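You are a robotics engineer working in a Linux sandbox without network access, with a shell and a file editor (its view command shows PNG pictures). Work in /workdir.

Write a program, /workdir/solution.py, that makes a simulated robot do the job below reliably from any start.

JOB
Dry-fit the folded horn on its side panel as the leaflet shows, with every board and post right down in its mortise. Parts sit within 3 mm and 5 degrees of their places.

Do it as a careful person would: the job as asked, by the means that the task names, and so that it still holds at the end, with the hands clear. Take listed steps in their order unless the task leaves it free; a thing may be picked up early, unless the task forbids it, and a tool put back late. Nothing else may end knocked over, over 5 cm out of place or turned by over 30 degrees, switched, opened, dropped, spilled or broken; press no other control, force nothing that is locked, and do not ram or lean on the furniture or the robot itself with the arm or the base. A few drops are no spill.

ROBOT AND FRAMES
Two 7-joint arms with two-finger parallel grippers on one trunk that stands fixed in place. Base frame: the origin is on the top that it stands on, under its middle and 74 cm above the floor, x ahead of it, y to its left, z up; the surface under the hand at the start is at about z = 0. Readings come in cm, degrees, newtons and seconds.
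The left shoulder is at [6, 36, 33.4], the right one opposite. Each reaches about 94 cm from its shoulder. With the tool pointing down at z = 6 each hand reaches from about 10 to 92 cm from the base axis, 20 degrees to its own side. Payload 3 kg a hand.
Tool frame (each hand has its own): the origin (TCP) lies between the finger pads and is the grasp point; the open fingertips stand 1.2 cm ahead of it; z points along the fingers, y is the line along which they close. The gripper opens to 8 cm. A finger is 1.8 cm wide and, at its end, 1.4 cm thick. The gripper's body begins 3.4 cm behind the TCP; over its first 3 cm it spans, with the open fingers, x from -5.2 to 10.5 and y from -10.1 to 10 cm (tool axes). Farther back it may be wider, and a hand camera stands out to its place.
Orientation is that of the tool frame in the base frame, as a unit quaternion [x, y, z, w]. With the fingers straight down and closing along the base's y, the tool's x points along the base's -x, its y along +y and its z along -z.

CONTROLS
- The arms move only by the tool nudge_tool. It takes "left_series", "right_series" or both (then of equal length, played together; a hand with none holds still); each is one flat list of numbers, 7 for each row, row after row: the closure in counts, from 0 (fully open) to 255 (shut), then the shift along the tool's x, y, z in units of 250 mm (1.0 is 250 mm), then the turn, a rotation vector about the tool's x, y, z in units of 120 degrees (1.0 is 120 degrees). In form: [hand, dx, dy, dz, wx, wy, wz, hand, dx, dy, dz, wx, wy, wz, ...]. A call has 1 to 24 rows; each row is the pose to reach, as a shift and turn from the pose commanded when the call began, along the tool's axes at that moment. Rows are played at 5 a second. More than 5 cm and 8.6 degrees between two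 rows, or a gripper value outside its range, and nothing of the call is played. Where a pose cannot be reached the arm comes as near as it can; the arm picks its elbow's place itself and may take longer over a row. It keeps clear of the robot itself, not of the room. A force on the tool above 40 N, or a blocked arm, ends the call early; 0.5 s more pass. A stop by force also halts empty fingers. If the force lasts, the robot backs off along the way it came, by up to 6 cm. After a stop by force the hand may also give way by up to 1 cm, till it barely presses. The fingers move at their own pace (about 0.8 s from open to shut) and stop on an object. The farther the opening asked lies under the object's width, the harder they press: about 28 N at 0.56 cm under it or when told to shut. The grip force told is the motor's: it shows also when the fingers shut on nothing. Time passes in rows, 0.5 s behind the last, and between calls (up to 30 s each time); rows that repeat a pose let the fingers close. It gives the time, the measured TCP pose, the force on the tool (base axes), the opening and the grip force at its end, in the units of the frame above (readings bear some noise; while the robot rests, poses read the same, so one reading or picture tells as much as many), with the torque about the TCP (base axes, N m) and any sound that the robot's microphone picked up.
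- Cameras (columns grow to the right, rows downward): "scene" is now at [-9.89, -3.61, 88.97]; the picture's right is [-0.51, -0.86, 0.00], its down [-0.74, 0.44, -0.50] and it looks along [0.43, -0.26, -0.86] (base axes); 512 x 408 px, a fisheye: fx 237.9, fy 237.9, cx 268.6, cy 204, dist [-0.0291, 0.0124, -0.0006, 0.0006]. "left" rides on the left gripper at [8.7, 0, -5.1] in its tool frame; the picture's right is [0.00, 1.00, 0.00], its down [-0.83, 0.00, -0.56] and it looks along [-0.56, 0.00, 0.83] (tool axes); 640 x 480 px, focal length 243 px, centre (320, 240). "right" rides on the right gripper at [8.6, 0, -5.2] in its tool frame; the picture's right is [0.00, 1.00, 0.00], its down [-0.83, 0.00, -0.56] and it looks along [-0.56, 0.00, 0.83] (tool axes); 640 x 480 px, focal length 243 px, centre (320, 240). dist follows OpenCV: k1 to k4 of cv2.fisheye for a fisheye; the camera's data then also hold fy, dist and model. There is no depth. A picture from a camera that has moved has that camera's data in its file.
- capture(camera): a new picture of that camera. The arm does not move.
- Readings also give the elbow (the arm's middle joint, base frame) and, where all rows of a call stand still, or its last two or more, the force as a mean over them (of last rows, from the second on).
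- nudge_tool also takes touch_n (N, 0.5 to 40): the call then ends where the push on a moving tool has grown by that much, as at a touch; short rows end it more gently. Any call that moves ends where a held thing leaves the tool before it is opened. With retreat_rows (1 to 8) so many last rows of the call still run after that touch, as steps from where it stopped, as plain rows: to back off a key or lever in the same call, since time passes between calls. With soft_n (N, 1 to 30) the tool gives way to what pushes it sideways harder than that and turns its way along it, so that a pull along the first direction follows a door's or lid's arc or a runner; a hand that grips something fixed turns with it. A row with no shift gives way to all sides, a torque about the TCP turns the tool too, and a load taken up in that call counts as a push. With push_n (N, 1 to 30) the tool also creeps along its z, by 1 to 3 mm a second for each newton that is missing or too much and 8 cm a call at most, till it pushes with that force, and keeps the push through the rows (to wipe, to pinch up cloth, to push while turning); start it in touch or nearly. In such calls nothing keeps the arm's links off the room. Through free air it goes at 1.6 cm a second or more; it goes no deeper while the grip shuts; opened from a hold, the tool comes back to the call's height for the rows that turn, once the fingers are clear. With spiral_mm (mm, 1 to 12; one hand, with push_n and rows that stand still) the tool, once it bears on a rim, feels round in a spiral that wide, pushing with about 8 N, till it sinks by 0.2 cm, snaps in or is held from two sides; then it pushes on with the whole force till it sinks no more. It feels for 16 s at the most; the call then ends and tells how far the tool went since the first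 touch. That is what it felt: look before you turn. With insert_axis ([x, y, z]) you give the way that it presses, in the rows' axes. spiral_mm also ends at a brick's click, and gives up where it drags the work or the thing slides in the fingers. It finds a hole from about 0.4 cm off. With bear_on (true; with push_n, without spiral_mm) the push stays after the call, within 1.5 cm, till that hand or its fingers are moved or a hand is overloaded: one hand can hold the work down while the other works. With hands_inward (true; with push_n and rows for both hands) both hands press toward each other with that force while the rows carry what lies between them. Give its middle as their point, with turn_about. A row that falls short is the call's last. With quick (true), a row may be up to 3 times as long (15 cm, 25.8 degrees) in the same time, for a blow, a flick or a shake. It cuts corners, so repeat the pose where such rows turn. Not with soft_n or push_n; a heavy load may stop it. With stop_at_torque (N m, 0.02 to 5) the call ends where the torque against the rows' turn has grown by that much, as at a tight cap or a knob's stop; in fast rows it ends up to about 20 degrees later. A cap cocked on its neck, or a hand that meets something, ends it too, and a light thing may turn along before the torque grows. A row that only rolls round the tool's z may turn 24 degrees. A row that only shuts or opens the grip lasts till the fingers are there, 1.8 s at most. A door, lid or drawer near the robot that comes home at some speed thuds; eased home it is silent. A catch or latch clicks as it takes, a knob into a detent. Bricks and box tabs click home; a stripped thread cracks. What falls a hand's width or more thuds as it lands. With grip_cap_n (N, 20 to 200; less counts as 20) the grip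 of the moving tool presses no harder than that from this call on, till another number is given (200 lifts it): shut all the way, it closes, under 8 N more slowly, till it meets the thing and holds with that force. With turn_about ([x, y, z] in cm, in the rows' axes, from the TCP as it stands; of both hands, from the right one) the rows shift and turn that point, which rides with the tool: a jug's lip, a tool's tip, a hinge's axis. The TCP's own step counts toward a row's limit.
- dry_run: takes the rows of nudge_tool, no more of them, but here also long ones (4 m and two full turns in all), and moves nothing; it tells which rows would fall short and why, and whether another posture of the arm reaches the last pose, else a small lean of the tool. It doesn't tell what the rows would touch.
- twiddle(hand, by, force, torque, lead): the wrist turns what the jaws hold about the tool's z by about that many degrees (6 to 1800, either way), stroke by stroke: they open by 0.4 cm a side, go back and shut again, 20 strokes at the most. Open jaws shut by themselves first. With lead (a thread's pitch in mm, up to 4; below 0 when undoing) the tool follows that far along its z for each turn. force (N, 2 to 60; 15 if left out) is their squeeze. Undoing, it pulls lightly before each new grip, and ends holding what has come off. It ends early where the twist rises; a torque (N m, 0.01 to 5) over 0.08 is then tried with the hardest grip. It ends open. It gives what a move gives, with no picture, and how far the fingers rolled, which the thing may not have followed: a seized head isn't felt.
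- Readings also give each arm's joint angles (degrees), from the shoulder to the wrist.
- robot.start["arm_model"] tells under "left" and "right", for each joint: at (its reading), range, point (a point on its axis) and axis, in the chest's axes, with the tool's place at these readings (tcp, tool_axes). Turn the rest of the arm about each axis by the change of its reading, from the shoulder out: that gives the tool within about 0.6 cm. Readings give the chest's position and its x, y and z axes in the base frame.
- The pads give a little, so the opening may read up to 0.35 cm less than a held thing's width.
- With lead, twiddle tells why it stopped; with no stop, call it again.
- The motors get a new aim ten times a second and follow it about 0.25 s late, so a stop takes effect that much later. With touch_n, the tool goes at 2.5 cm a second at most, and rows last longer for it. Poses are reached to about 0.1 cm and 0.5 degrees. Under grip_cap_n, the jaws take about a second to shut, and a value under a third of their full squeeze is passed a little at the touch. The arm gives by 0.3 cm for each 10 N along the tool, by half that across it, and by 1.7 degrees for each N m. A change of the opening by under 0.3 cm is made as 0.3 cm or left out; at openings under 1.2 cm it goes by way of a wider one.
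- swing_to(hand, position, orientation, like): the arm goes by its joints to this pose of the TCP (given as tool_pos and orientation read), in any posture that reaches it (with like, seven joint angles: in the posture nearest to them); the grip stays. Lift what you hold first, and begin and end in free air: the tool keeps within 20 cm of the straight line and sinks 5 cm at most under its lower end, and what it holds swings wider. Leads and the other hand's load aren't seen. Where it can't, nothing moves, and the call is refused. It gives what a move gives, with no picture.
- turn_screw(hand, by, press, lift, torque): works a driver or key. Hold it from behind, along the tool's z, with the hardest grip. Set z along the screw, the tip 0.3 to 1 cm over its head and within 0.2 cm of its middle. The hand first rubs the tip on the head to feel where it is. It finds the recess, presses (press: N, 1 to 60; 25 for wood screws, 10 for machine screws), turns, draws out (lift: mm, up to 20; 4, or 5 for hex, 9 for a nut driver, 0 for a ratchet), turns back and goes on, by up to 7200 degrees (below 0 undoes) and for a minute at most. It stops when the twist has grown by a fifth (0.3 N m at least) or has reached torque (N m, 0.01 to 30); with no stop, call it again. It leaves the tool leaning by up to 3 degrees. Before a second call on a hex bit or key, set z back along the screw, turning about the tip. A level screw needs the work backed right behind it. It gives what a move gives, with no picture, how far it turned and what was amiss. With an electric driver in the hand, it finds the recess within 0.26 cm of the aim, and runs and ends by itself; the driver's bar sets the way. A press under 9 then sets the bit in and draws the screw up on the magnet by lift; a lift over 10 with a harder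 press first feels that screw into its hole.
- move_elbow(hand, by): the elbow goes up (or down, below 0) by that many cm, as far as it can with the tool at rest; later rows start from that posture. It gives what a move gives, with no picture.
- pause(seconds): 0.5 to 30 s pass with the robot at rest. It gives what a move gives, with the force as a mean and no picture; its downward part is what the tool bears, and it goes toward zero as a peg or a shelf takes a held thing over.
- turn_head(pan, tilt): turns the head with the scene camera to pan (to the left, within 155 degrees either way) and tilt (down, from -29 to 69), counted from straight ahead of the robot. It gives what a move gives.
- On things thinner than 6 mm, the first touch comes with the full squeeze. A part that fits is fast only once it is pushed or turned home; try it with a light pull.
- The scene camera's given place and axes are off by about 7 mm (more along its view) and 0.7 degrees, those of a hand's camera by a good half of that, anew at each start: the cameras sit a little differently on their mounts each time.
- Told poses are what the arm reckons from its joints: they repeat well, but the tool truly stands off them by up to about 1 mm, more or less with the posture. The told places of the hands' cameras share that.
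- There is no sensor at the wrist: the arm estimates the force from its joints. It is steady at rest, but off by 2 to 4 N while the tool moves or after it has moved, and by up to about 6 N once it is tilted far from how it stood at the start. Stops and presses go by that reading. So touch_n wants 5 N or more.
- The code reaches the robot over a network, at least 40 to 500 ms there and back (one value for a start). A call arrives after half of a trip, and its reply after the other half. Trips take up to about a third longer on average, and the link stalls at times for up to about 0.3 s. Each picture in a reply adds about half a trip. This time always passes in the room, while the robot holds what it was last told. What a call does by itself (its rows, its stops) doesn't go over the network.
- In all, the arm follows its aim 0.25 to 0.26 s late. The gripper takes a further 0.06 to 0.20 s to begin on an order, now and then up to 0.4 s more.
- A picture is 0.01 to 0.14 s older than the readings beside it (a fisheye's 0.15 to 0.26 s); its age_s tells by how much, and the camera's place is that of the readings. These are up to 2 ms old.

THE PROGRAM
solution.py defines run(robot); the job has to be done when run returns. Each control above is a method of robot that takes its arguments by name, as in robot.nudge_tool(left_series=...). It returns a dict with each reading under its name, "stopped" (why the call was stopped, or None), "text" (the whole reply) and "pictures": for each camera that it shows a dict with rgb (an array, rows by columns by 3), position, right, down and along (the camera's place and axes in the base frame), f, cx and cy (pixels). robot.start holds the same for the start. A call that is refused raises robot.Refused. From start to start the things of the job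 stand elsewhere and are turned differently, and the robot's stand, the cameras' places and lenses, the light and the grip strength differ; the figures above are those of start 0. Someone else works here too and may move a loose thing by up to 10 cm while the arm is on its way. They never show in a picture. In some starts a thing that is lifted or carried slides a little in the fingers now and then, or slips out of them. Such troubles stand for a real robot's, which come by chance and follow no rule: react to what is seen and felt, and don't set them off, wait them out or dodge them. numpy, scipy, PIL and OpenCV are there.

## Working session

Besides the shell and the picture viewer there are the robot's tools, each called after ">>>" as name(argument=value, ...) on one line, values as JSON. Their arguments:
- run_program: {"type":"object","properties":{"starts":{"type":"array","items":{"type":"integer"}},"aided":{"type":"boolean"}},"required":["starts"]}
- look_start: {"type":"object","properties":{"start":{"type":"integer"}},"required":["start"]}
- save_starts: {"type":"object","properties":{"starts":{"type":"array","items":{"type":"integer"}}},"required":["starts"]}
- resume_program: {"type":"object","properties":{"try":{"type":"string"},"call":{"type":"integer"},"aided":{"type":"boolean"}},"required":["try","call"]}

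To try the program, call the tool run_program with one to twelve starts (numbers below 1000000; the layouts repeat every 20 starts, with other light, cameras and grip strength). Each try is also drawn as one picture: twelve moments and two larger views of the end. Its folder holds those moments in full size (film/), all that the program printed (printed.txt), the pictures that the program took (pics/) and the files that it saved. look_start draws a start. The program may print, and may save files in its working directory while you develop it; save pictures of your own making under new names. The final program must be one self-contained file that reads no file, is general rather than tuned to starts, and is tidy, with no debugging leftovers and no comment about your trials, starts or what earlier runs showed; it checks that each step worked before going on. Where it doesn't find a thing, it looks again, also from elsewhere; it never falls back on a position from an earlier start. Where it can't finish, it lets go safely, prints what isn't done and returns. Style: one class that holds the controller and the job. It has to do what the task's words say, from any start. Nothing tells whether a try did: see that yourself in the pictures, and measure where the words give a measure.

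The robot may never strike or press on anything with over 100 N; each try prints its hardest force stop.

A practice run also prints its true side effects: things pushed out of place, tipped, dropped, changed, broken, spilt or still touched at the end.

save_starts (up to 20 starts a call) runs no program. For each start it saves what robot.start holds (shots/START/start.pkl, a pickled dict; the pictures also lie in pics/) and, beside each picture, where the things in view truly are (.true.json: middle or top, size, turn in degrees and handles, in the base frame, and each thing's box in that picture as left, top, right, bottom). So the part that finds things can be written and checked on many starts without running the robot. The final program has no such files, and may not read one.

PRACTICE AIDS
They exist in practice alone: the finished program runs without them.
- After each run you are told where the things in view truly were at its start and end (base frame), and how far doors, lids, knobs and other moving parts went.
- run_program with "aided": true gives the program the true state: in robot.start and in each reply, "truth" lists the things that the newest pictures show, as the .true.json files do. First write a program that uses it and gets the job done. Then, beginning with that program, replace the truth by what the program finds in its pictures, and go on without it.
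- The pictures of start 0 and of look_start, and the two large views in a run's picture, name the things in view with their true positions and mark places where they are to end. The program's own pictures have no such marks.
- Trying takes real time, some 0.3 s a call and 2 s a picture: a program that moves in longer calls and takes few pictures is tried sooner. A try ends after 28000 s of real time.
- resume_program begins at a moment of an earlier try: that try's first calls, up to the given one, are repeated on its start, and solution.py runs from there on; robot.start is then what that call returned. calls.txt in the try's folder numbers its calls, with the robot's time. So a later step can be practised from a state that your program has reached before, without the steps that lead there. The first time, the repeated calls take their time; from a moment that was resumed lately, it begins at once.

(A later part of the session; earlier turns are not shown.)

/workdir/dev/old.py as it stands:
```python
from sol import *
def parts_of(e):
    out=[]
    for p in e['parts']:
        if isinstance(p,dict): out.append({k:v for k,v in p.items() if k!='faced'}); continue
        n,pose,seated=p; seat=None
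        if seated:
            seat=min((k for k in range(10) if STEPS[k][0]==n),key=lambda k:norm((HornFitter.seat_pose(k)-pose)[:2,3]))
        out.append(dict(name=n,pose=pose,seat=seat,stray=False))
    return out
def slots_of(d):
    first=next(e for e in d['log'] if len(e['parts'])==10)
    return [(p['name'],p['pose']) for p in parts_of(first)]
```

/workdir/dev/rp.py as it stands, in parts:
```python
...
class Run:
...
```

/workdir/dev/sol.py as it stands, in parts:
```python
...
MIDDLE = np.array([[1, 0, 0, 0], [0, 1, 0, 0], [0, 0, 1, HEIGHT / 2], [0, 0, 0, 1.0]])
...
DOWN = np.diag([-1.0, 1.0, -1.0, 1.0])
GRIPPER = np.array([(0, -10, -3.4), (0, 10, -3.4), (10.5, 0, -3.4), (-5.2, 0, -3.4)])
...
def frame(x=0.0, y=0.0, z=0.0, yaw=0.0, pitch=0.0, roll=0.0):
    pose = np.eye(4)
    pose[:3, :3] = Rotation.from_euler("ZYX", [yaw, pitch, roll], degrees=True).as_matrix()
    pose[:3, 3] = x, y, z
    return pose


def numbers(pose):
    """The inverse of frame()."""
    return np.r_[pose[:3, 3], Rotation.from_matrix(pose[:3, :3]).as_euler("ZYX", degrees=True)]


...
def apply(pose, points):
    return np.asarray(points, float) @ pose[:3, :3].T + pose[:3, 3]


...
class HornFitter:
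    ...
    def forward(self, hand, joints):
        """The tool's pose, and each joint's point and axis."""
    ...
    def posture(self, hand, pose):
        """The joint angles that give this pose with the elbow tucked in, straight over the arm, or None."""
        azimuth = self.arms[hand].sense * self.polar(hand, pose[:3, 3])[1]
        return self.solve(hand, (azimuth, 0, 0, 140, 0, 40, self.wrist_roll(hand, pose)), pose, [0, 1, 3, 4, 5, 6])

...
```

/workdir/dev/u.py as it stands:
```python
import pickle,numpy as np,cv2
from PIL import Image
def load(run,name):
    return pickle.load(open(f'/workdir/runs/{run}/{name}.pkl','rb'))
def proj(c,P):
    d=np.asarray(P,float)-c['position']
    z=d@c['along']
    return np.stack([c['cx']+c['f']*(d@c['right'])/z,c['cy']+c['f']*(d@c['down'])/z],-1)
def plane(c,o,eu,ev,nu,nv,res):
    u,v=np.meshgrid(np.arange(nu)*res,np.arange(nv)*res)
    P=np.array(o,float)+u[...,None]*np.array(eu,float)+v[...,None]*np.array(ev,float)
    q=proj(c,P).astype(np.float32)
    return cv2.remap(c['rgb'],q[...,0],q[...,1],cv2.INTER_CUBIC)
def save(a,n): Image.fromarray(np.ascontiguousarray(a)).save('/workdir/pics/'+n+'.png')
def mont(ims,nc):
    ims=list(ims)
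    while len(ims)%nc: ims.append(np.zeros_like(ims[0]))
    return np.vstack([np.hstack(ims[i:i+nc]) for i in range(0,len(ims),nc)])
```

>>> run_program(starts=[100,101,102,103,104,105,106,107,108,109])

```text
start 100: the program ran to its end; ended at 631 s after 364 calls; force stops 0; side effects: none; picture: runs/028_start100/film.png
truly, at the start (base frame, cm): spine board middle [39.0, 11.4, 5.0], turned 0.0 degrees; long divider middle [39.0, 4.2, 5.0], turned 0.0 degrees; medium divider middle [39.0, -48.2, 5.0], turned 0.0 degrees; short divider middle [34.0, -44.6, 5.0], turned 0.0 degrees; deflector board middle [34.0, 0.6, 5.0], turned 0.0 degrees; baffle board middle [39.0, -51.8, 5.0], turned 0.0 degrees; end board middle [39.0, 7.8, 5.0], turned 0.0 degrees; end board middle [39.0, -55.4, 5.0], turned 0.0 degrees; beech brace post middle [46.0, 0.6, 5.0], turned 90.0 degrees; beech brace post middle [46.0, -44.6, 5.0], turned 90.0 degrees; leaflet middle [62.9, -22.7, 13.3], turned -89.0 degrees; mortised side panel middle [39.0, -22.0, 0.8], turned -90.0 degrees; ceramic resistor middle [47.5, 26.0, 1.5], turned -90.0 degrees; ceramic resistor middle [41.8, 26.0, 1.5], turned -90.0 degrees; red capacitor middle [47.6, 34.0, 2.5], turned -90.0 degrees; yellow capacitor middle [41.9, 34.0, 2.2], turned -90.0 degrees
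truly, at the end (base frame, cm): spine board middle [48.9, -22.0, 5.3], turned 90.0 degrees; long divider middle [37.9, -16.0, 5.3], turned 0.0 degrees; medium divider middle [41.3, -19.9, 5.3], turned 5.0 degrees; short divider middle [35.6, -25.5, 5.3], turned 5.0 degrees; deflector board middle [45.2, -32.1, 5.3], turned 45.0 degrees; baffle board middle [29.2, -17.7, 5.3], turned -90.0 degrees; end board middle [39.1, -8.1, 5.3], turned 0.0 degrees; end board middle [39.1, -35.8, 5.3], turned 0.0 degrees; beech brace post middle [33.5, -31.0, 5.3], turned 90.0 degrees; beech brace post middle [42.6, -12.1, 5.3], turned 89.0 degrees; crossover board middle [39.0, 57.0, 2.7], turned -90.0 degrees; leaflet middle [63.9, 57.0, 13.3], turned -90.0 degrees; large copper coil middle [47.0, 79.0, 1.3], turned 90.0 degrees
All boards and posts are down in their mortises.

start 101: the program ran to its end; ended at 585 s after 363 calls; force stops 0; side effects: none; picture: runs/028_start101/film.png
truly, at the start (base frame, cm): spine board middle [34.0, 11.4, 5.0], turned 0.0 degrees; long divider middle [34.0, 4.2, 5.0], turned 0.0 degrees; medium divider middle [34.0, -48.2, 5.0], turned 0.0 degrees; short divider middle [29.0, -44.6, 5.0], turned 0.0 degrees; deflector board middle [29.0, 0.6, 5.0], turned 0.0 degrees; baffle board middle [34.0, -51.8, 5.0], turned 0.0 degrees; end board middle [34.0, 7.8, 5.0], turned 0.0 degrees; end board middle [34.0, -55.4, 5.0], turned 0.0 degrees; beech brace post middle [41.0, 0.6, 5.0], turned 90.0 degrees; beech brace post middle [41.0, -44.6, 5.0], turned 90.0 degrees; leaflet middle [59.3, -29.3, 13.3], turned -89.0 degrees; mortised side panel middle [34.0, -22.0, 0.8], turned -90.0 degrees; ceramic resistor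 middle [42.5, 26.0, 1.5], turned -90.0 degrees; red capacitor middle [42.6, 34.0, 2.5], turned -90.0 degrees
truly, at the end (base frame, cm): spine board middle [43.8, -22.0, 5.3], turned 90.0 degrees; long divider middle [32.8, -16.1, 5.3], turned 0.0 degrees; medium divider middle [36.3, -19.9, 5.3], turned 5.0 degrees; short divider middle [30.5, -25.6, 5.3], turned 5.0 degrees; deflector board middle [40.1, -32.1, 5.3], turned 45.0 degrees; baffle board middle [24.1, -17.8, 5.3], turned -90.0 degrees; end board middle [33.9, -35.9, 5.3], turned 0.0 degrees; end board middle [33.9, -8.2, 5.3], turned 0.0 degrees; beech brace post middle [28.5, -31.1, 5.3], turned 90.0 degrees; beech brace post middle [37.5, -12.1, 5.3], turned 90.0 degrees; leaflet middle [58.9, 57.0, 13.3], turned -90.0 degrees; crossover board middle [34.0, 57.0, 2.7], turned -90.0 degrees; large copper coil middle [42.0, 79.0, 1.3], turned 90.0 degrees
All boards and posts are down in their mortises.

start 102: the program ran to its end; ended at 828 s after 500 calls; force stops 1, the hardest at 40 N; side effects: none; picture: runs/028_start102/film.png
truly, at the start (base frame, cm): spine board middle [29.0, 16.4, 5.0], turned 0.0 degrees; long divider middle [29.0, 9.2, 5.0], turned 0.0 degrees; medium divider middle [29.0, -43.2, 5.0], turned 0.0 degrees; short divider middle [24.0, -39.6, 5.0], turned 0.0 degrees; deflector board middle [24.0, 5.6, 5.0], turned 0.0 degrees; baffle board middle [29.0, -46.8, 5.0], turned 0.0 degrees; end board middle [29.0, 12.8, 5.0], turned 0.0 degrees; end board middle [29.0, -50.4, 5.0], turned 0.0 degrees; beech brace post middle [36.0, 5.6, 5.0], turned 90.0 degrees; beech brace post middle [36.0, -39.6, 5.0], turned 90.0 degrees; leaflet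 middle [54.3, -14.0, 13.3], turned -90.0 degrees; ceramic resistor middle [37.5, 31.0, 1.5], turned -90.0 degrees; ceramic resistor middle [31.8, 31.0, 1.5], turned -90.0 degrees; red capacitor middle [37.6, 39.0, 2.5], turned -90.0 degrees; mortised side panel middle [29.0, -17.0, 0.8], turned -90.0 degrees; terminal plug middle [26.1, 31.0, 1.7], turned -90.0 degrees
truly, at the end (base frame, cm): spine board middle [38.9, -17.1, 5.3], turned 90.0 degrees; long divider middle [27.9, -11.1, 5.3], turned 0.0 degrees; medium divider middle [31.3, -14.9, 5.3], turned 5.0 degrees; short divider middle [25.5, -20.6, 5.3], turned 5.0 degrees; deflector board middle [35.1, -27.2, 5.3], turned 45.0 degrees; baffle board middle [19.2, -12.8, 5.3], turned -90.0 degrees; end board middle [29.0, -30.9, 5.3], turned 0.0 degrees; end board middle [29.0, -3.2, 5.3], turned 0.0 degrees; beech brace post middle [23.5, -26.1, 5.3], turned 90.0 degrees; beech brace post middle [32.5, -7.1, 5.3], turned 90.0 degrees; leaflet middle [53.9, 62.0, 13.3], turned -90.0 degrees; crossover board middle [29.0, 62.0, 2.7], turned -90.0 degrees; red capacitor middle [37.6, 39.0, 2.5], turned -90.0 degrees; yellow capacitor middle [31.9, 39.0, 2.2], turned -90.0 degrees; large copper coil middle [37.0, 84.0, 1.3], turned 90.0 degrees
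All boards and posts are down in their mortises.

start 103: the program ran to its end; ended at 657 s after 337 calls; force stops 0; side effects: none; picture: runs/028_start103/film.png
truly, at the start (base frame, cm): spine board middle [39.0, 26.4, 5.0], turned 0.0 degrees; long divider middle [39.0, 19.2, 5.0], turned 0.0 degrees; medium divider middle [39.0, -33.2, 5.0], turned 0.0 degrees; short divider middle [34.0, -29.6, 5.0], turned 0.0 degrees; deflector board middle [34.0, 15.6, 5.0], turned 0.0 degrees; baffle board middle [39.0, -36.8, 5.0], turned 0.0 degrees; end board middle [39.0, 22.8, 5.0], turned 0.0 degrees; end board middle [39.0, -40.4, 5.0], turned 0.0 degrees; beech brace post middle [46.0, 15.6, 5.0], turned 90.0 degrees; beech brace post middle [46.0, -29.6, 5.0], turned 90.0 degrees; leaflet middle [63.8, -5.1, 13.3], turned -93.0 degrees; ceramic resistor middle [47.5, 41.0, 1.5], turned -90.0 degrees; ceramic resistor middle [41.8, 41.0, 1.5], turned -90.0 degrees; red capacitor middle [47.6, 49.0, 2.5], turned -90.0 degrees; mortised side panel middle [39.0, -7.0, 0.8], turned -90.0 degrees; yellow capacitor middle [41.9, 49.0, 2.2], turned -90.0 degrees
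truly, at the end (base frame, cm): spine board middle [48.9, -7.0, 5.3], turned 90.0 degrees; long divider middle [37.9, -1.1, 5.3], turned 0.0 degrees; medium divider middle [41.3, -4.9, 5.3], turned 5.0 degrees; short divider middle [35.5, -10.6, 5.3], turned 5.0 degrees; deflector board middle [45.1, -17.1, 5.3], turned 45.0 degrees; baffle board middle [29.2, -2.7, 5.3], turned -90.0 degrees; end board middle [39.1, 6.9, 5.3], turned 0.0 degrees; end board middle [39.0, -20.8, 5.3], turned 0.0 degrees; beech brace post middle [33.5, -16.0, 5.3], turned 90.0 degrees; beech brace post middle [42.5, 2.9, 5.3], turned 89.0 degrees; blue capacitor middle [36.0, 49.0, 2.0], turned -90.0 degrees; yellow capacitor middle [41.9, 49.0, 2.2], turned -90.0 degrees; crossover board middle [39.0, 72.0, 2.7], turned -90.0 degrees; cartridge fuse middle [30.3, 49.0, 1.8], turned -90.0 degrees; red capacitor middle [47.6, 49.0, 2.5], turned -90.0 degrees; leaflet middle [63.9, 72.0, 13.3], turned -90.0 degrees
All boards and posts are down in their mortises.

start 104: the program ran to its end; ended at 669 s after 357 calls; force stops 0; side effects: none; picture: runs/028_start104/film.png
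truly, at the start (base frame, cm): spine board middle [39.0, 6.4, 5.0], turned 0.0 degrees; long divider middle [39.0, -0.8, 5.0], turned 0.0 degrees; medium divider middle [39.0, -53.2, 5.0], turned 0.0 degrees; short divider middle [34.0, -49.6, 5.0], turned 0.0 degrees; deflector board middle [34.0, -4.4, 5.0], turned 0.0 degrees; baffle board middle [39.0, -56.8, 5.0], turned 0.0 degrees; end board middle [39.0, 2.8, 5.0], turned 0.0 degrees; end board middle [39.0, -60.4, 5.0], turned 0.0 degrees; beech brace post middle [46.0, -4.4, 5.0], turned 90.0 degrees; beech brace post middle [46.0, -49.6, 5.0], turned 90.0 degrees; leaflet middle [63.0, -30.2, 13.3], turned -89.0 degrees; mortised side panel middle [39.0, -27.0, 0.8], turned -90.0 degrees; ceramic resistor middle [47.5, 21.0, 1.5], turned -90.0 degrees; ceramic resistor middle [41.8, 21.0, 1.5], turned -90.0 degrees; red capacitor middle [47.6, 29.0, 2.5], turned -90.0 degrees; yellow capacitor middle [41.9, 29.0, 2.2], turned -90.0 degrees
truly, at the end (base frame, cm): spine board middle [48.9, -27.0, 5.3], turned 90.0 degrees; long divider middle [38.0, -21.1, 5.3], turned 0.0 degrees; medium divider middle [41.3, -24.9, 5.3], turned 5.0 degrees; short divider middle [35.5, -30.6, 5.3], turned 5.0 degrees; deflector board middle [45.2, -37.1, 5.3], turned 45.0 degrees; baffle board middle [29.2, -22.7, 5.3], turned -90.0 degrees; end board middle [39.1, -13.2, 5.3], turned 0.0 degrees; end board middle [39.1, -40.9, 5.3], turned 0.0 degrees; beech brace post middle [33.5, -36.0, 5.3], turned 91.0 degrees; beech brace post middle [42.6, -17.1, 5.3], turned 89.0 degrees; crossover board middle [39.0, 52.0, 2.7], turned -90.0 degrees; large copper coil middle [47.0, 74.0, 1.3], turned 90.0 degrees;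 leaflet middle [63.9, 52.0, 13.3], turned -90.0 degrees
All boards and posts are down in their mortises.

start 105: the program ran to its end; ended at 893 s after 506 calls; force stops 0; side effects: none; picture: runs/028_start105/film.png
truly, at the start (base frame, cm): spine board middle [34.0, 21.4, 5.0], turned 0.0 degrees; long divider middle [34.0, 14.2, 5.0], turned 0.0 degrees; medium divider middle [34.0, -38.2, 5.0], turned 0.0 degrees; short divider middle [29.0, -34.6, 5.0], turned 0.0 degrees; deflector board middle [29.0, 10.6, 5.0], turned 0.0 degrees; baffle board middle [34.0, -41.8, 5.0], turned 0.0 degrees; end board middle [34.0, 17.8, 5.0], turned 0.0 degrees; end board middle [34.0, -45.4, 5.0], turned 0.0 degrees; beech brace post middle [41.0, 10.6, 5.0], turned 90.0 degrees; beech brace post middle [41.0, -34.6, 5.0], turned 90.0 degrees; leaflet middle [59.2, -5.2, 13.3], turned -90.0 degrees; ceramic resistor middle [42.5, 36.0, 1.5], turned -90.0 degrees; mortised side panel middle [34.0, -12.0, 0.8], turned -90.0 degrees; red capacitor middle [42.6, 44.0, 2.5], turned -90.0 degrees; ceramic resistor middle [36.8, 36.0, 1.5], turned -90.0 degrees; yellow capacitor middle [36.8, 44.0, 2.2], turned -90.0 degrees
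truly, at the end (base frame, cm): spine board middle [43.9, -12.0, 5.3], turned 90.0 degrees; long divider middle [32.9, -6.0, 5.3], turned 0.0 degrees; medium divider middle [36.2, -9.9, 5.3], turned 5.0 degrees; short divider middle [30.5, -15.6, 5.3], turned 5.0 degrees; deflector board middle [40.1, -22.1, 5.3], turned 45.0 degrees; baffle board middle [24.2, -7.7, 5.3], turned -90.0 degrees; end board middle [34.0, 1.9, 5.3], turned 0.0 degrees; end board middle [33.9, -25.8, 5.3], turned 0.0 degrees; beech brace post middle [28.5, -21.0, 5.3], turned 90.0 degrees; beech brace post middle [37.5, -2.1, 5.3], turned 88.0 degrees; leaflet middle [58.8, 67.0, 13.3], turned -90.0 degrees; crossover board middle [34.0, 67.0, 2.7], turned -90.0 degrees; yellow capacitor middle [36.8, 44.0, 2.2], turned -90.0 degrees; red capacitor middle [42.6, 44.0, 2.5], turned -90.0 degrees; blue capacitor middle [31.0, 44.0, 2.0], turned -90.0 degrees; cartridge fuse middle [25.3, 44.0, 1.8], turned -90.0 degrees
All boards and posts are down in their mortises.

start 106: the program ran to its end; ended at 683 s after 397 calls; force stops 0; side effects: none; picture: runs/028_start106/film.png
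truly, at the start (base frame, cm): spine board middle [29.0, 16.4, 5.0], turned 0.0 degrees; long divider middle [29.0, 9.2, 5.0], turned 0.0 degrees; medium divider middle [29.0, -43.2, 5.0], turned 0.0 degrees; short divider middle [24.0, -39.6, 5.0], turned 0.0 degrees; deflector board middle [24.0, 5.6, 5.0], turned 0.0 degrees; baffle board middle [29.0, -46.8, 5.0], turned 0.0 degrees; end board middle [29.0, 12.8, 5.0], turned 0.0 degrees; end board middle [29.0, -50.4, 5.0], turned 0.0 degrees; beech brace post middle [36.0, 5.6, 5.0], turned 90.0 degrees; beech brace post middle [36.0, -39.6, 5.0], turned 90.0 degrees; leaflet middle [54.7, -16.2, 13.3], turned -91.0 degrees; mortised side panel middle [29.0, -17.0, 0.8], turned -90.0 degrees; red capacitor middle [37.6, 39.0, 2.5], turned -90.0 degrees; ceramic resistor middle [31.8, 31.0, 1.5], turned -90.0 degrees; yellow capacitor middle [31.9, 39.0, 2.2], turned -90.0 degrees
truly, at the end (base frame, cm): spine board middle [38.9, -17.1, 5.3], turned 90.0 degrees; long divider middle [27.9, -11.1, 5.3], turned 0.0 degrees; medium divider middle [31.3, -14.9, 5.3], turned 5.0 degrees; short divider middle [25.5, -20.6, 5.3], turned 5.0 degrees; deflector board middle [35.1, -27.2, 5.3], turned 45.0 degrees; baffle board middle [19.2, -12.8, 5.3], turned -90.0 degrees; end board middle [29.0, -30.9, 5.3], turned 0.0 degrees; end board middle [29.0, -3.2, 5.3], turned 0.0 degrees; beech brace post middle [23.5, -26.0, 5.3], turned 90.0 degrees; beech brace post middle [32.5, -7.1, 5.3], turned 88.0 degrees; leaflet middle [53.9, 62.0, 13.3], turned -90.0 degrees; crossover board middle [29.0, 62.0, 2.7], turned -90.0 degrees; red capacitor middle [37.6, 39.0, 2.5], turned -90.0 degrees; yellow capacitor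 middle [31.9, 39.0, 2.2], turned -90.0 degrees
All boards and posts are down in their mortises.

start 107: the program ran to its end; ended at 585 s after 361 calls; force stops 0; side effects: none; picture: runs/028_start107/film.png
truly, at the start (base frame, cm): spine board middle [34.0, 6.4, 5.0], turned 0.0 degrees; long divider middle [34.0, -0.8, 5.0], turned 0.0 degrees; medium divider middle [34.0, -53.2, 5.0], turned 0.0 degrees; short divider middle [29.0, -49.6, 5.0], turned 0.0 degrees; deflector board middle [29.0, -4.4, 5.0], turned 0.0 degrees; baffle board middle [34.0, -56.8, 5.0], turned 0.0 degrees; end board middle [34.0, 2.8, 5.0], turned 0.0 degrees; end board middle [34.0, -60.4, 5.0], turned 0.0 degrees; beech brace post middle [41.0, -4.4, 5.0], turned 90.0 degrees; beech brace post middle [41.0, -49.6, 5.0], turned 90.0 degrees; leaflet middle [59.1, -27.7, 13.3], turned -92.0 degrees; mortised side panel middle [34.0, -27.0, 0.8], turned -90.0 degrees; ceramic resistor middle [42.5, 21.0, 1.5], turned -90.0 degrees
truly, at the end (base frame, cm): spine board middle [43.9, -27.0, 5.3], turned 90.0 degrees; long divider middle [32.9, -21.1, 5.3], turned 0.0 degrees; medium divider middle [36.3, -24.9, 5.3], turned 5.0 degrees; short divider middle [30.5, -30.6, 5.3], turned 5.0 degrees; deflector board middle [40.1, -37.1, 5.3], turned 45.0 degrees; baffle board middle [24.2, -22.7, 5.3], turned -90.0 degrees; end board middle [34.1, -13.2, 5.3], turned 0.0 degrees; end board middle [33.9, -40.8, 5.3], turned 0.0 degrees; beech brace post middle [28.5, -36.0, 5.3], turned 92.0 degrees; beech brace post middle [37.5, -17.1, 5.3], turned 89.0 degrees; leaflet middle [58.8, 52.0, 13.3], turned -90.0 degrees; crossover board middle [34.0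, 52.0, 2.7], turned -90.0 degrees; large copper coil middle [42.0, 74.0, 1.3], turned 90.0 degrees; small copper coil middle [42.0, 82.5, 1.0], turned 90.0 degrees
All boards and posts are down in their mortises.

start 108: the program ran to its end; ended at 623 s after 357 calls; force stops 0; side effects: none; picture: runs/028_start108/film.png
truly, at the start (base frame, cm): spine board middle [39.0, 6.4, 5.0], turned 0.0 degrees; long divider middle [39.0, -0.8, 5.0], turned 0.0 degrees; medium divider middle [39.0, -53.2, 5.0], turned 0.0 degrees; short divider middle [34.0, -49.6, 5.0], turned 0.0 degrees; deflector board middle [34.0, -4.4, 5.0], turned 0.0 degrees; baffle board middle [39.0, -56.8, 5.0], turned 0.0 degrees; end board middle [39.0, 2.8, 5.0], turned 0.0 degrees; end board middle [39.0, -60.4, 5.0], turned 0.0 degrees; beech brace post middle [46.0, -4.4, 5.0], turned 90.0 degrees; beech brace post middle [46.0, -49.6, 5.0], turned 90.0 degrees; leaflet middle [63.4, -28.1, 13.3], turned -90.0 degrees; mortised side panel middle [39.0, -27.0, 0.8], turned -90.0 degrees; ceramic resistor middle [47.5, 21.0, 1.5], turned -90.0 degrees; ceramic resistor middle [41.8, 21.0, 1.5], turned -90.0 degrees; terminal plug middle [36.1, 21.0, 1.7], turned -90.0 degrees; red capacitor middle [47.6, 29.0, 2.5], turned -90.0 degrees
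truly, at the end (base frame, cm): spine board middle [48.9, -27.0, 5.3], turned 90.0 degrees; long divider middle [37.9, -21.0, 5.3], turned 0.0 degrees; medium divider middle [41.3, -24.9, 5.3], turned 5.0 degrees; short divider middle [35.6, -30.6, 5.3], turned 5.0 degrees; deflector board middle [45.1, -37.1, 5.3], turned 45.0 degrees; baffle board middle [29.2, -22.7, 5.3], turned -90.0 degrees; end board middle [39.0, -13.1, 5.3], turned 0.0 degrees; end board middle [39.0, -40.8, 5.3], turned 0.0 degrees; beech brace post middle [33.6, -36.0, 5.3], turned 92.0 degrees; beech brace post middle [42.5, -17.1, 5.3], turned 88.0 degrees; crossover board middle [39.0, 52.0, 2.7], turned -90.0 degrees; large copper coil middle [47.0, 74.0, 1.3], turned 90.0 degrees; leaflet middle [63.8, 52.0, 13.3], turned -90.0 degrees
All boards and posts are down in their mortises.

start 109: the program ran to its end; ended at 526 s after 331 calls; force stops 0; side effects: none; picture: runs/028_start109/film.png
truly, at the start (base frame, cm): spine board middle [39.0, 21.4, 5.0], turned 0.0 degrees; long divider middle [39.0, 14.2, 5.0], turned 0.0 degrees; medium divider middle [39.0, -38.2, 5.0], turned 0.0 degrees; short divider middle [34.0, -34.6, 5.0], turned 0.0 degrees; deflector board middle [34.0, 10.6, 5.0], turned 0.0 degrees; baffle board middle [39.0, -41.8, 5.0], turned 0.0 degrees; end board middle [39.0, 17.8, 5.0], turned 0.0 degrees; end board middle [39.0, -45.4, 5.0], turned 0.0 degrees; beech brace post middle [46.0, 10.6, 5.0], turned 90.0 degrees; beech brace post middle [46.0, -34.6, 5.0], turned 90.0 degrees; leaflet middle [63.7, -14.0, 13.3], turned -87.0 degrees; ceramic resistor middle [47.5, 36.0, 1.5], turned -90.0 degrees; ceramic resistor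 middle [41.8, 36.0, 1.5], turned -90.0 degrees; terminal plug middle [36.1, 36.0, 1.7], turned -90.0 degrees; red capacitor middle [47.6, 44.0, 2.5], turned -90.0 degrees; yellow capacitor middle [41.9, 44.0, 2.2], turned -90.0 degrees
truly, at the end (base frame, cm): spine board middle [48.9, -12.0, 5.3], turned 90.0 degrees; long divider middle [37.9, -6.0, 5.3], turned 0.0 degrees; medium divider middle [41.3, -9.9, 5.3], turned 5.0 degrees; short divider middle [35.5, -15.6, 5.3], turned 5.0 degrees; deflector board middle [45.1, -22.1, 5.3], turned 45.0 degrees; baffle board middle [29.1, -7.7, 5.3], turned -90.0 degrees; end board middle [39.0, 1.9, 5.3], turned 0.0 degrees; end board middle [39.0, -25.8, 5.3], turned 0.0 degrees; beech brace post middle [42.5, -2.1, 5.3], turned 89.0 degrees; beech brace post middle [33.5, -21.0, 5.3], turned 89.0 degrees; crossover board middle [39.0, 67.0, 2.7], turned -90.0 degrees; leaflet middle [63.9, 67.0, 13.3], turned -90.0 degrees; blue capacitor middle [36.0, 44.0, 2.0], turned -90.0 degrees; yellow capacitor middle [41.9, 44.0, 2.2], turned -90.0 degrees; cartridge fuse middle [30.3, 44.0, 1.8], turned -90.0 degrees; red capacitor middle [47.6, 44.0, 2.5], turned -90.0 degrees
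All boards and posts are down in their mortises.
```

```bash
cd /workdir; cp solution.py dev/final_v6.py; for s in 102 105; do echo == $s; cat runs/028_start$s/printed.txt | head -20; head -c 600 runs/028_start$s/calls.txt; done; ls runs/028_start105 | head -20
```

```text
== 102
All boards and posts are down in their mortises.
1 4.1 s nudge_tool
2 5.7 s swing_to
3 7.3 s nudge_tool
4 7.4 s capture
5 10.3 s nudge_tool
6 10.4 s capture
7 12.6 s nudge_tool
8 12.7 s capture
9 16.3 s nudge_tool
10 17.9 s swing_to
11 18.0 s capture
12 20.6 s nudge_tool
13 22.0 s swing_to
14 22.1 s capture
15 26.5 s nudge_tool
16 26.6 s capture
17 32.7 s nudge_tool
18 33.7 s nudge_tool
19 37.7 s nudge_tool
20 39.5 s swing_to
21 41.6 s nudge_tool
22 41.7 s capture
23 43.9 s nudge_tool
24 44.0 s capture
25 47.6 s nudge_tool
26 47.7 s capture
27 50.2 s nudge_tool
28 50.3 s capture
29 54.7 s nudge_tool
30 54.8 s capture
31 58.2 s nudge_tool
32 == 105
All boards and posts are down in their mortises.
1 3.4 s nudge_tool
2 4.9 s swing_to
3 7.2 s nudge_tool
4 7.5 s capture
5 10.7 s nudge_tool
6 10.9 s capture
7 13.3 s nudge_tool
8 13.5 s capture
9 17.4 s nudge_tool
10 19.0 s swing_to
11 19.2 s capture
12 22.0 s nudge_tool
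13 22.2 s capture
14 26.9 s nudge_tool
15 27.1 s capture
16 33.3 s nudge_tool
17 34.2 s nudge_tool
18 35.8 s swing_to
19 36.9 s nudge_tool
20 41.0 s nudge_tool
21 43.0 s swing_to
22 44.8 s nudge_tool
23 45.0 s capture
24 47.4 s nudge_tool
25 47.7 s capture
26 51.5 s nudge_tool
27 51.7 s capture
28 54.5 s nudge_tool
29 54.8 s capture
30 59.4 s nudge_tool
31 59.6 s capture
32 calls.txt
film
film.png
pics
printed.txt
solution.py
```

View /workdir/runs/028_start105/film.png

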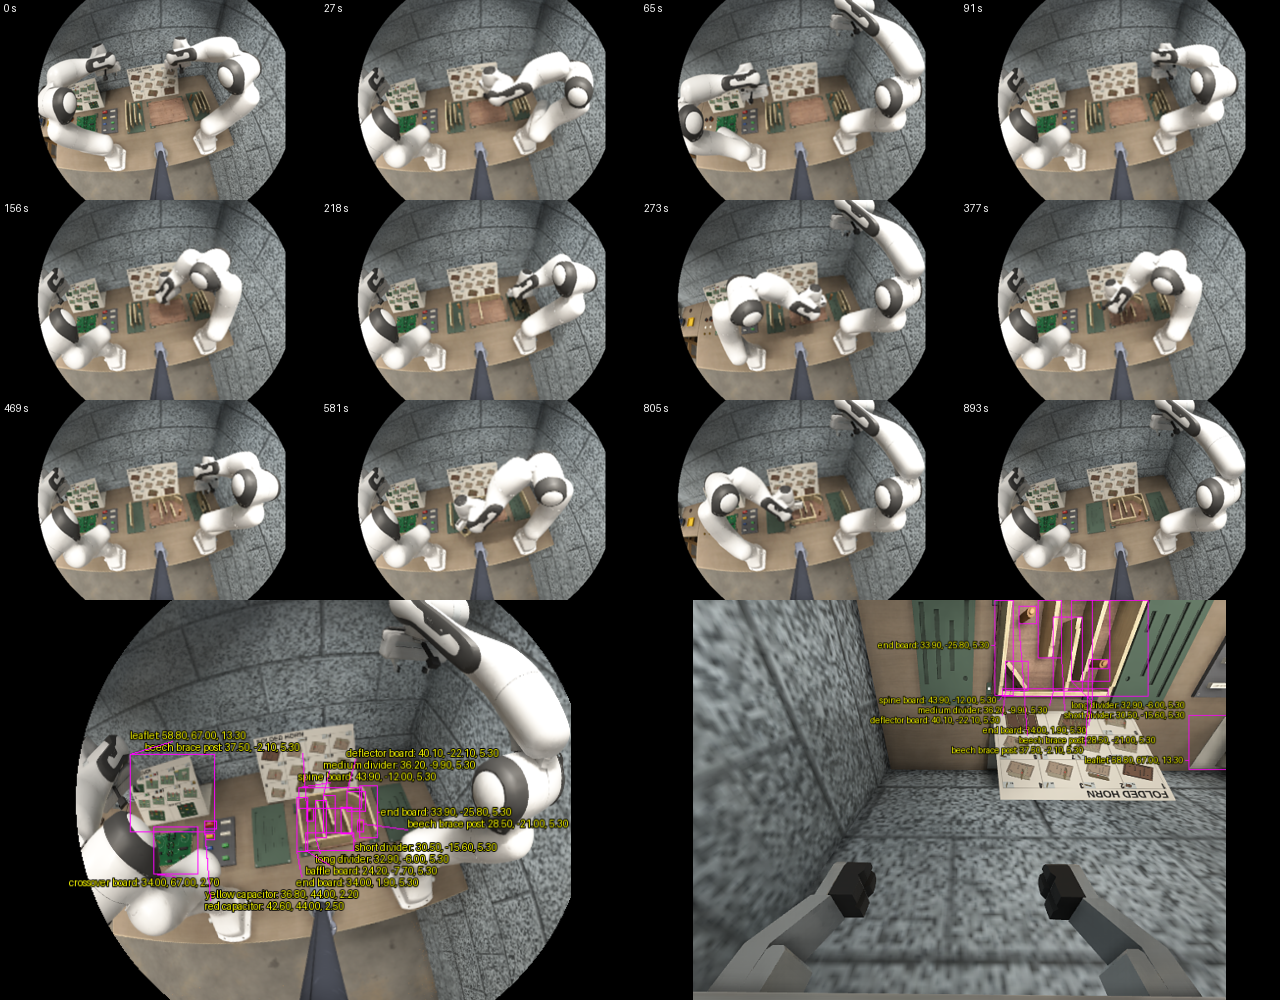

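```bash
cd /workdir/dev; cat rp.py ev.sh raw.sh res.py xa.py t_find.py | head -150; ./raw.sh 022_start55 158 163 220; echo; ./raw.sh 022_start59 54 56 200; ./ev.sh 022_start58 | grep -c STOP
```

```text
import pickle,glob,os,numpy as np,cv2
from PIL import Image
from sol import *
from u import save,mont
from old import parts_of,slots_of
np.set_printoptions(suppress=True,precision=3,linewidth=200)
class Run:
    def __init__(s,name,cls=None):
        s.dir='/workdir/runs/'+name; d=pickle.load(open(s.dir+'/log.pkl','rb')); s.d=d; s.log=[None]+d['log']
        s.files=[None]+sorted((f for f in glob.glob(s.dir+'/pics/*.png') if not os.path.basename(f).startswith('000')),key=lambda f:int(os.path.basename(f).split('_')[0]))
        s.files=[None]+s.files[len(s.files)-len(d['log']):]
        st=dict(d['start']); st['pictures']=pickle.load(open('/workdir/shots/0/start.pkl','rb'))['pictures']
        class R: start=st
        class J(cls or HornFitter):
            def note(self,*a):
                if s.verbose: print(*a)
        s.verbose=True
        s.j=J(R); s.j.mount=dict(d['mount']); s.j.panel=dict(d['panel'])
    def rgb(s,k): return np.array(Image.open(s.files[k]).convert('RGB'))
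    def view(s,k):
        e=s.log[k]; j=s.j; j.reading=dict(j.reading); j.reading[e['hand']+'_width']=e['width']; j.reading[e['hand']+'_tool_pos']=e['tool'][:3,3]; j.reading[e['hand']+'_orientation']=Rotation.from_matrix(e['tool'][:3,:3]).as_quat()
        j.parts=[Part(**p) for p in parts_of(e)]
        return j.view_of(e['hand'],dict(e['picture'],rgb=s.rgb(k)))
# ev.sh RUN [FROM] [TO] [width]: main events
awk -v a=${2:-0} -v b=${3:-9999} '{match($0,/#[0-9]+/); k=substr($0,RSTART+1,RLENGTH-1)+0; if (k>=a && k<=b) print}' /workdir/runs/$1/notes.txt | grep "REMEDY\|ASTRAY\|plan \|pinch\|near\|in air\|STOP\|MAKE\|found\|INJECT \|SLID" | grep -v "STOP.*\(insert\|pinch_up\).*as much as was asked" | sed 's/np.float64//g; s/stopped in row/row/; s/the force on the tool changed by as much as was asked.*/touch/; s/; the commanded.*//; s/, approached as far.*//; s/ (hand on some.*//; s/^\[[0-9]*s /[/' | tr -s ' ' | cut -c1-${4:-110} | uniq -c | sed 's/^ *1 //; s/^ *//'
awk -v a=$2 -v b=$3 '{match($0,/#[0-9]+/); k=substr($0,RSTART+1,RLENGTH-1)+0; if (k>=a && k<=b) print}' /workdir/runs/$1/notes.txt | grep -v "carry\| check \|STOP.*as much as was asked" | sed 's/^\[[0-9]*s /[/' | tr -s ' ' | cut -c1-${4:-120}
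"""res.py RUN K SCRIPT : solution.py that resumes RUN at its picture K and runs SCRIPT's go(job)."""
import sys,pickle,base64,numpy as np
from old import parts_of,slots_of
run,k,script=sys.argv[1],int(sys.argv[2]),sys.argv[3]
d=pickle.load(open(f'/workdir/runs/{run}/log.pkl','rb')); e=d['log'][k-1]
calls=[l.split() for l in open(f'/workdir/runs/{run}/calls.txt')]
caps=[int(c[0]) for c in calls if c[-1]=='capture']
call=caps[len(caps)-len(d['log'])+k-1]
st=dict(start={k:v for k,v in d['start'].items() if k!='truth'},mount=d['mount'],panel=d['panel'],parts=parts_of(e),hand=e['hand'],aim=e['aim'],width=e['width'],
        slots=e['slots'] if 'step' not in e else slots_of(d))
s=open('sol.py').read(); s=s[:s.index('\n\ndef run(robot):')]
s+=open('wrap.py').read()
s+=f"\n\nimport base64\nSTATE=pickle.loads(base64.b64decode({base64.b64encode(pickle.dumps(st))!r}))\n"+open(script).read()
open('/workdir/solution.py','w').write(s); print('call',call)
def go(job):
    try:
        job.assemble(); print("DONE")
    except (Unfinished, job.robot.Refused) as trouble:
        print("Stopped", trouble)
    job.let_go()
import sys,time
from rp import *
TRUE = {"spine board": "spine", "deflector board": "deflector", "baffle board": "baffle", "beech brace post": "post"}
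def areas_of(r,groups):
    return [[r.j.prepare(r.view(k)) for k in g] for g in groups]
def report(r,ks):
    j=r.j; truth={}
    for k in ks:
        h=r.log[k]['hand']
        for t in r.log[k]['truth']:
            n=TRUE.get(t['name'],t['name'])
            if n in LENGTHS: truth[(n,tuple(np.round(np.array(t['centre'])/2)))]=(n,apply(inv(j.panel[h]),t['centre']),t['yaw'],t['tilt'])
    out=[]
    for p in j.parts:
        c=(p.pose@MIDDLE)[:3,3]; near=[t for t in truth.values() if t[0]==p.name]
        if not near: out.append(p.name[:3]+':?'); continue
        t=min(near,key=lambda t:norm(t[1]-c)); e=norm(t[1]-c)
        if e>0.3 or p.stray: out.append(f"{p.name[:3]}:{'S' if p.stray else ''} err {(c-t[1]).round(2)} lean {lean(p.pose):.0f}/{t[3]}")
    return out
def groups_of(r):
    out=[]
    for k in range(1,len(r.log)):
        if r.log[k]['by'].startswith('look_a'):
            if out and out[-1][-1]==k-1 and r.log[k-1]['hand']==r.log[k]['hand'] and len(out[-1])<4: out[-1].append(k)
            else: out.append([k])
    return out
if __name__=='__main__':
  for run in sys.argv[1:]:
    r=Run(run); r.verbose=len(sys.argv)==2; G=groups_of(r)[:2]
    t=time.time(); A=areas_of(r,G); r.j.parts=[]; r.j.find_parts(A)
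    print(run,G,dict(r.j.missing()),report(r,sum(G,[])),round(time.time()-t,1),flush=True)
[#158] found long divider [-3.2 14.02 0.52 -1.11 -0.07 90.22] 0.93
[#158] found medium divider [ 0.18 -27.26 4.1 1.44 -0.11 0.21] 0.64
[#158] REMEDY long divider ('pinch', 'left', (-4.0), (5.0), (1.0), (-0.0))
[#158] pinch long divider left 0 [-11.2 14.17 1.62 178.79 24.07 -0.24]
[#161] near [-0. -0.03 0.04 0.29 0.01 0.26] 0.96
[#161] pinched -0.33 7.43
[#161] STOP left travel stopped in row 3 (left hand): the arm was blocked (hand on something outside); the commanded pose is now the measured one
[#163] in air [-0.03 0.05 -0.01 -0.12 -0.35 -0.03] 0.83
[#163] STOP left withdraw stopped in row 8 (left hand): the arm was blocked (hand on something outside); the commanded pose is now the measured one
[#163] STOP left withdraw stopped in row 1 (left hand): the arm was blocked (hand on something outside); the commanded pose is now the measured one

[#54] truth [0.25 0.02 0.43] 1
[#54] in hand [-0.05 -0.02 -3.28 -0.02 9.65] 0.66
[#54] moved medium divider [-0.31 0. 0.29 0. 2.77 0. ]
[#54] insert -0.1 0.18 [-0.27 0.13 0.57 0.08 2.41 -0.01] [2.3, 0.0, 2.1]
[#55] truth [ 0.37 -0.01 0.16] 1
[#55] in hand [-0.03 -0.01 -3.29 -0.01 9.87] 0.65
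[#55] moved medium divider [-0.02 0. 0.01 0. 0.22 0. ]
[#55] STOP right insert right hand out of reach, approached as far as the arm can: row 3 (row 3: the arm would meet the robot's body; short by 0.3 cm and 1.0 degrees)
[#55] STOP right insert right hand out of reach, approached as far as the arm can: row 1 (row 1: the arm would meet the robot's body; short by 0.5 cm and 2.0 degrees)
[#55] STOP right insert right hand out of reach, approached as far as the arm can: row 3 (row 3: the arm would meet the robot's body; short by 0.3 cm and 0.0 degrees)
[#56] truth [0.41 0.03 0.15] 1
[#56] in hand [-0.03 -0.02 -3.29 -0.04 9.88] 0.65
[#56] moved medium divider [-0. 0. -0. 0. 0.01 0. ]
[#56] insert 0 0.36 [-0.28 0.35 1.18 -0.04 1.73 0.21] [1.2, -0.9, 0.4]
36
```

```bash
cd /workdir/dev; cat mv.py | head -20; python3 - <<'EOF'
from rp import *
r=Run('022_start55')
for k in range(159,166):
    e=r.log[k]; print(k,e['hand'],e['by'],numbers(e['tool']@DOWN))
print(r.j.arms['left'].shoulder, r.j.arms['right'].shoulder, numbers(r.j.panel['left']))
import sol
j=r.j
EOF
grep -n "" /workdir/runs/022_start55/calls.txt | sed -n '1,3p'; ./raw.sh 022_start59 44 60 160 | grep -v "truth\|in hand"; ./ev.sh 022_start58 | grep STOP | cut -c1-100 | awk '{print $3,$4,$8,$9,$10,$11,$12,$13}' | sort | uniq -c
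```

```text
import sys,glob,os
from u import *
run=sys.argv[1] if sys.argv[1]!='-' else max(os.listdir('/workdir/runs'))
fs=sorted((f for f in glob.glob(f'/workdir/runs/{run}/pics/*.png') if not os.path.basename(f).startswith('000')),key=lambda f:int(os.path.basename(f).split('_')[0]))
ks=[int(k) for k in sys.argv[2].split(',')]; sc=float(sys.argv[3]) if len(sys.argv)>3 else 0.7
ims=[]
for k in ks:
    a=np.array(Image.open(fs[k-1]).convert('RGB'))
    if a.shape[1]==640: a=a[::-1,::-1]
    a=cv2.resize(a,(int(640*sc),int(480*sc)),interpolation=cv2.INTER_AREA); cv2.putText(a,str(k),(5,20),0,0.6,(255,0,0),2); ims.append(a)
save(mont(ims,min(len(ims),3 if sc>0.55 else 4)),'a'); print(run,len(fs))
159 left pinch_up [ 17.63  -11.76   14.48  178.967  10.099   0.024]
160 left pinch_up [ 17.81   -3.78   14.43  178.977  10.1     0.14 ]
161 left pinch_up [ 17.71   -7.81   14.41  178.967  10.099   0.024]
162 right take_over [ 28.51   -2.34   39.75  -21.99    8.155  54.475]
163 right take_over [ 30.14    0.1    43.78  -22.074   8.22   54.56 ]
164 right take_up [ 34.81   10.35   35.68  -34.816  -0.757  53.797]
165 right check_load [ 29.79  -15.96   10.39  179.886  -1.031  -0.114]
[ 5.99 36.  ] [  5.99 -36.  ] [ 28.937 -21.957   1.463  -0.041   0.      0.   ]
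1:1 4.0 s nudge_tool
2:2 5.7 s swing_to
3:3 7.6 s nudge_tool
[#44] moved medium divider [-0.27 0. 0.28 0. 2.56 0. ]
[#44] mortise [-0.06 -0.01 -0.01 -0.01] 0.99
[#45] moved medium divider [-0.63 0. -0.32 0. 5.51 0.01]
[#46] moved medium divider [-0.06 0. 0.06 0. 0.5 0. ]
[#46] insert 0 0 [ 0.08 -0.1 0.36 0.21 0.65 -0.46] [-2.0, 0.1, 17.8]
[#47] moved medium divider [-0.04 0. 0.02 0. 0.32 0. ]
[#48] moved medium divider [-0.09 0. 0.02 0. 0.85 0. ]
[#48] insert 0.1 0.18 [ 0.1 0.11 0.36 -0.14 1.13 -0.25] [-2.3, 0.1, 20.0]
[#49] moved medium divider [-0.04 0. 0.06 0. 0.34 0. ]
[#50] moved medium divider [ 0.03 -0. -0.01 0. -0.29 -0. ]
[#50] insert -0.1 -0.18 [ 0.04 -0.22 0.29 -0.03 -0.21 -0.13] [-1.8, 0.9, 19.4]
[#51] moved medium divider [-0.21 0. 0.14 0. 1.88 0. ]
[#52] moved medium divider [-0.02 0. 0.02 0. 0.13 0. ]
[#52] insert 0.1 -0.18 [ 0.22 -0.21 0.29 -0.04 0.08 -0.02] [1.7, 0.2, 3.6]
[#53] moved medium divider [-0.02 0. 0.02 0. 0.14 0. ]
[#54] moved medium divider [-0.31 0. 0.29 0. 2.77 0. ]
[#54] insert -0.1 0.18 [-0.27 0.13 0.57 0.08 2.41 -0.01] [2.3, 0.0, 2.1]
[#55] moved medium divider [-0.02 0. 0.01 0. 0.22 0. ]
[#55] STOP right insert right hand out of reach, approached as far as the arm can: row 3 (row 3: the arm would meet the robot's body; short by 0.3 cm and 1.0 de
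[#55] STOP right insert right hand out of reach, approached as far as the arm can: row 1 (row 1: the arm would meet the robot's body; short by 0.5 cm and 2.0 de
[#55] STOP right insert right hand out of reach, approached as far as the arm can: row 3 (row 3: the arm would meet the robot's body; short by 0.3 cm and 0.0 de
[#56] moved medium divider [-0. 0. -0. 0. 0.01 0. ]
[#56] insert 0 0.36 [-0.28 0.35 1.18 -0.04 1.73 0.21] [1.2, -0.9, 0.4]
[#57] moved medium divider [ 0.01 -0. 0.02 0. -0.08 -0. ]
[#57] STOP right insert right hand out of reach, approached as far as the arm can: row 2 (row 2: the arm would meet the robot's body; short by 0.4 cm and 0.0 de
[#57] STOP right insert right hand out of reach, approached as far as the arm can: row 1 (row 1: the arm would meet the robot's body; short by 1.6 cm and 1.0 de
[#57] STOP right insert right hand out of reach, approached as far as the arm can: row 3 (row 3: the arm would meet the robot's body; short by 0.4 cm and 0.0 de
[#58] moved medium divider [ 0. -0. -0. 0. -0.03 -0. ]
[#58] insert 0 -0.36 [-0.18 0.23 2.09 -0.04 1.16 0.1 ] [0.8, 0.7, 0.2]
[#59] moved medium divider [ 0.02 -0. 0.01 0. -0.18 -0. ]
[#59] STOP right insert right hand out of reach, approached as far as the arm can: row 5 (row 5: the arm would meet the robot's body; short by 0.6 cm and 0.0 de
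[#59] STOP right insert right hand out of reach, approached as far as the arm can: row 1 (row 1: the arm would meet the robot's body; short by 1.6 cm and 1.0 de
[#60] moved medium divider [-0.08 0. 0.31 0. 0.29 0. ]
[#60] insert 0.3 0.18 [ 0.54 0.18 0.72 -0.04 0.13 -0.02] [1.7, 0.0, 0.6]
      1 STOP right (right hand): the force on the
      9 left drag hand): the force on the tool
      4 left drag hand): touch    
      1 left fly      
      7 left withdraw hand): the force on the tool
      8 right drag hand): the force on the tool
      2 right drag hand): touch    
      1 right fly      
      3 right withdraw hand): the force on the tool
```

```bash
cd /workdir/dev; python3 mv.py 022_start55 162,163,164 0.7; python3 - <<'EOF'
from rp import *
import re
calls=[l.split() for l in open('/workdir/runs/022_start55/calls.txt')]
r=Run('022_start55')
caps=[int(c[0]) for c in calls if c[-1]=='capture']
k0=caps[len(caps)-(len(r.log)-1)+161-1]
for c in calls[k0-1:k0+24]: print(*c,end=' | ')
print(r.j.arms['left'].limits)
EOF
```

```text
022_start55 225
520 1023.9 s capture | 521 1025.1 s nudge_tool | 522 1030.1 s nudge_tool | 523 1031.0 s nudge_tool | 524 1033.6 s nudge_tool | 525 1034.6 s nudge_tool | 526 1036.0 s nudge_tool | 527 1039.5 s nudge_tool | 528 1044.7 s nudge_tool | 529 1046.6 s nudge_tool | 530 1049.8 s nudge_tool | 531 1051.6 s swing_to | 532 1051.6 s capture | 533 1052.8 s nudge_tool | 534 1052.9 s capture | 535 1055.5 s nudge_tool | 536 1057.0 s nudge_tool | 537 1058.6 s nudge_tool | 538 1060.6 s nudge_tool | 539 1062.1 s nudge_tool | 540 1063.1 s nudge_tool | 541 1064.5 s nudge_tool | 542 1066.7 s nudge_tool | 543 1067.6 s nudge_tool | 544 1071.4 s nudge_tool | [[-164.  164.]
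 [ -99.   99.]
 [-164.  164.]
 [   6.  174.]
 [-164.  164.]
 [ -33.  179.]
 [-209.  119.]]
```

View /workdir/pics/a.png

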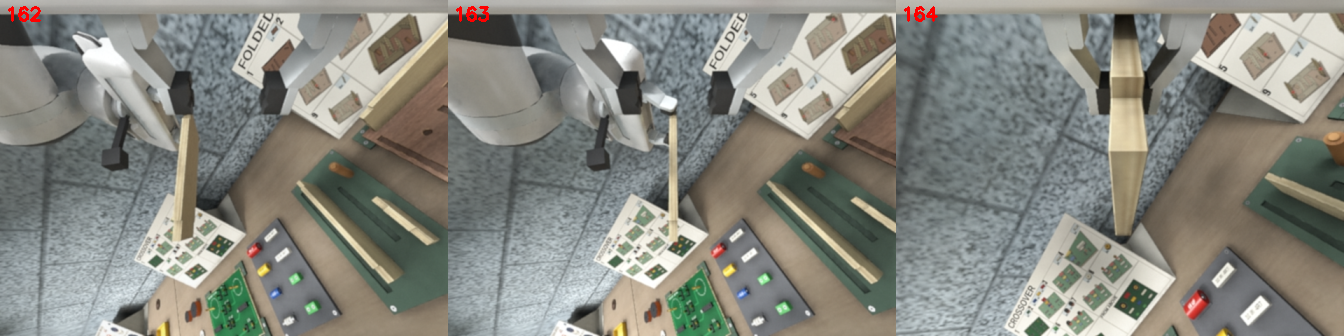

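```bash
cd /workdir/dev; python3 - <<'EOF'
from rp import *
r=Run('022_start55'); j=r.j
lying=[p for p in r.log[161]['parts'] if p['name']=='long divider'][0]['pose']
air=[p for p in r.log[162]['parts'] if p['name']=='long divider'][0]['pose']
g=inv(lying)@frame(-11.2,14.17,1.62,178.79,24.07,-0.24)@DOWN
t=air@g
print('air',numbers(air@MIDDLE)); print('tool',numbers(t@DOWN))
print(apply(t,[(0,0,-12),(0,0,-25)]), apply(t,GRIPPER))
q=j.posture('left',j.panel['left']@t); print(q)
print(apply(inv(j.panel['left']),j.forward('left',q)[1]))
a=j.arms['left']; print(apply(inv(j.forward('left',q)[0]),j.forward('left',q)[1]))
EOF
```

```text
air [  8.155  32.288  33.263 -34.222  -0.682  53.79 ]
tool [ 15.133  28.336  34.257 -48.905  18.499 -38.529]
[[22.724 31.005 43.159]
 [30.948 33.896 52.803]] [[12.687 22.461 42.686]
 [21.88  35.724 30.872]
 [10.738 36.597 40.111]
 [20.525 25.376 35.129]]
[ 25.548   5.238   0.    109.423  28.462  97.02  -21.513]
[[-22.988  57.94   31.927]
 [-22.988  57.94   31.927]
 [-20.383  56.698  63.396]
 [-12.973  53.164  62.644]
 [ 21.638  36.655  54.117]
 [ 21.638  36.655  54.117]
 [ 21.455  30.564  41.675]]
[[ 44.177   3.489  19.26 ]
 [ 44.177   3.489  19.26 ]
 [ 51.653 -14.727  -5.456]
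 [ 44.269 -13.221  -8.801]
 [  8.191  -3.226 -20.7  ]
 [  8.191  -3.226 -20.7  ]
 [  0.003   0.    -10.   ]]
```

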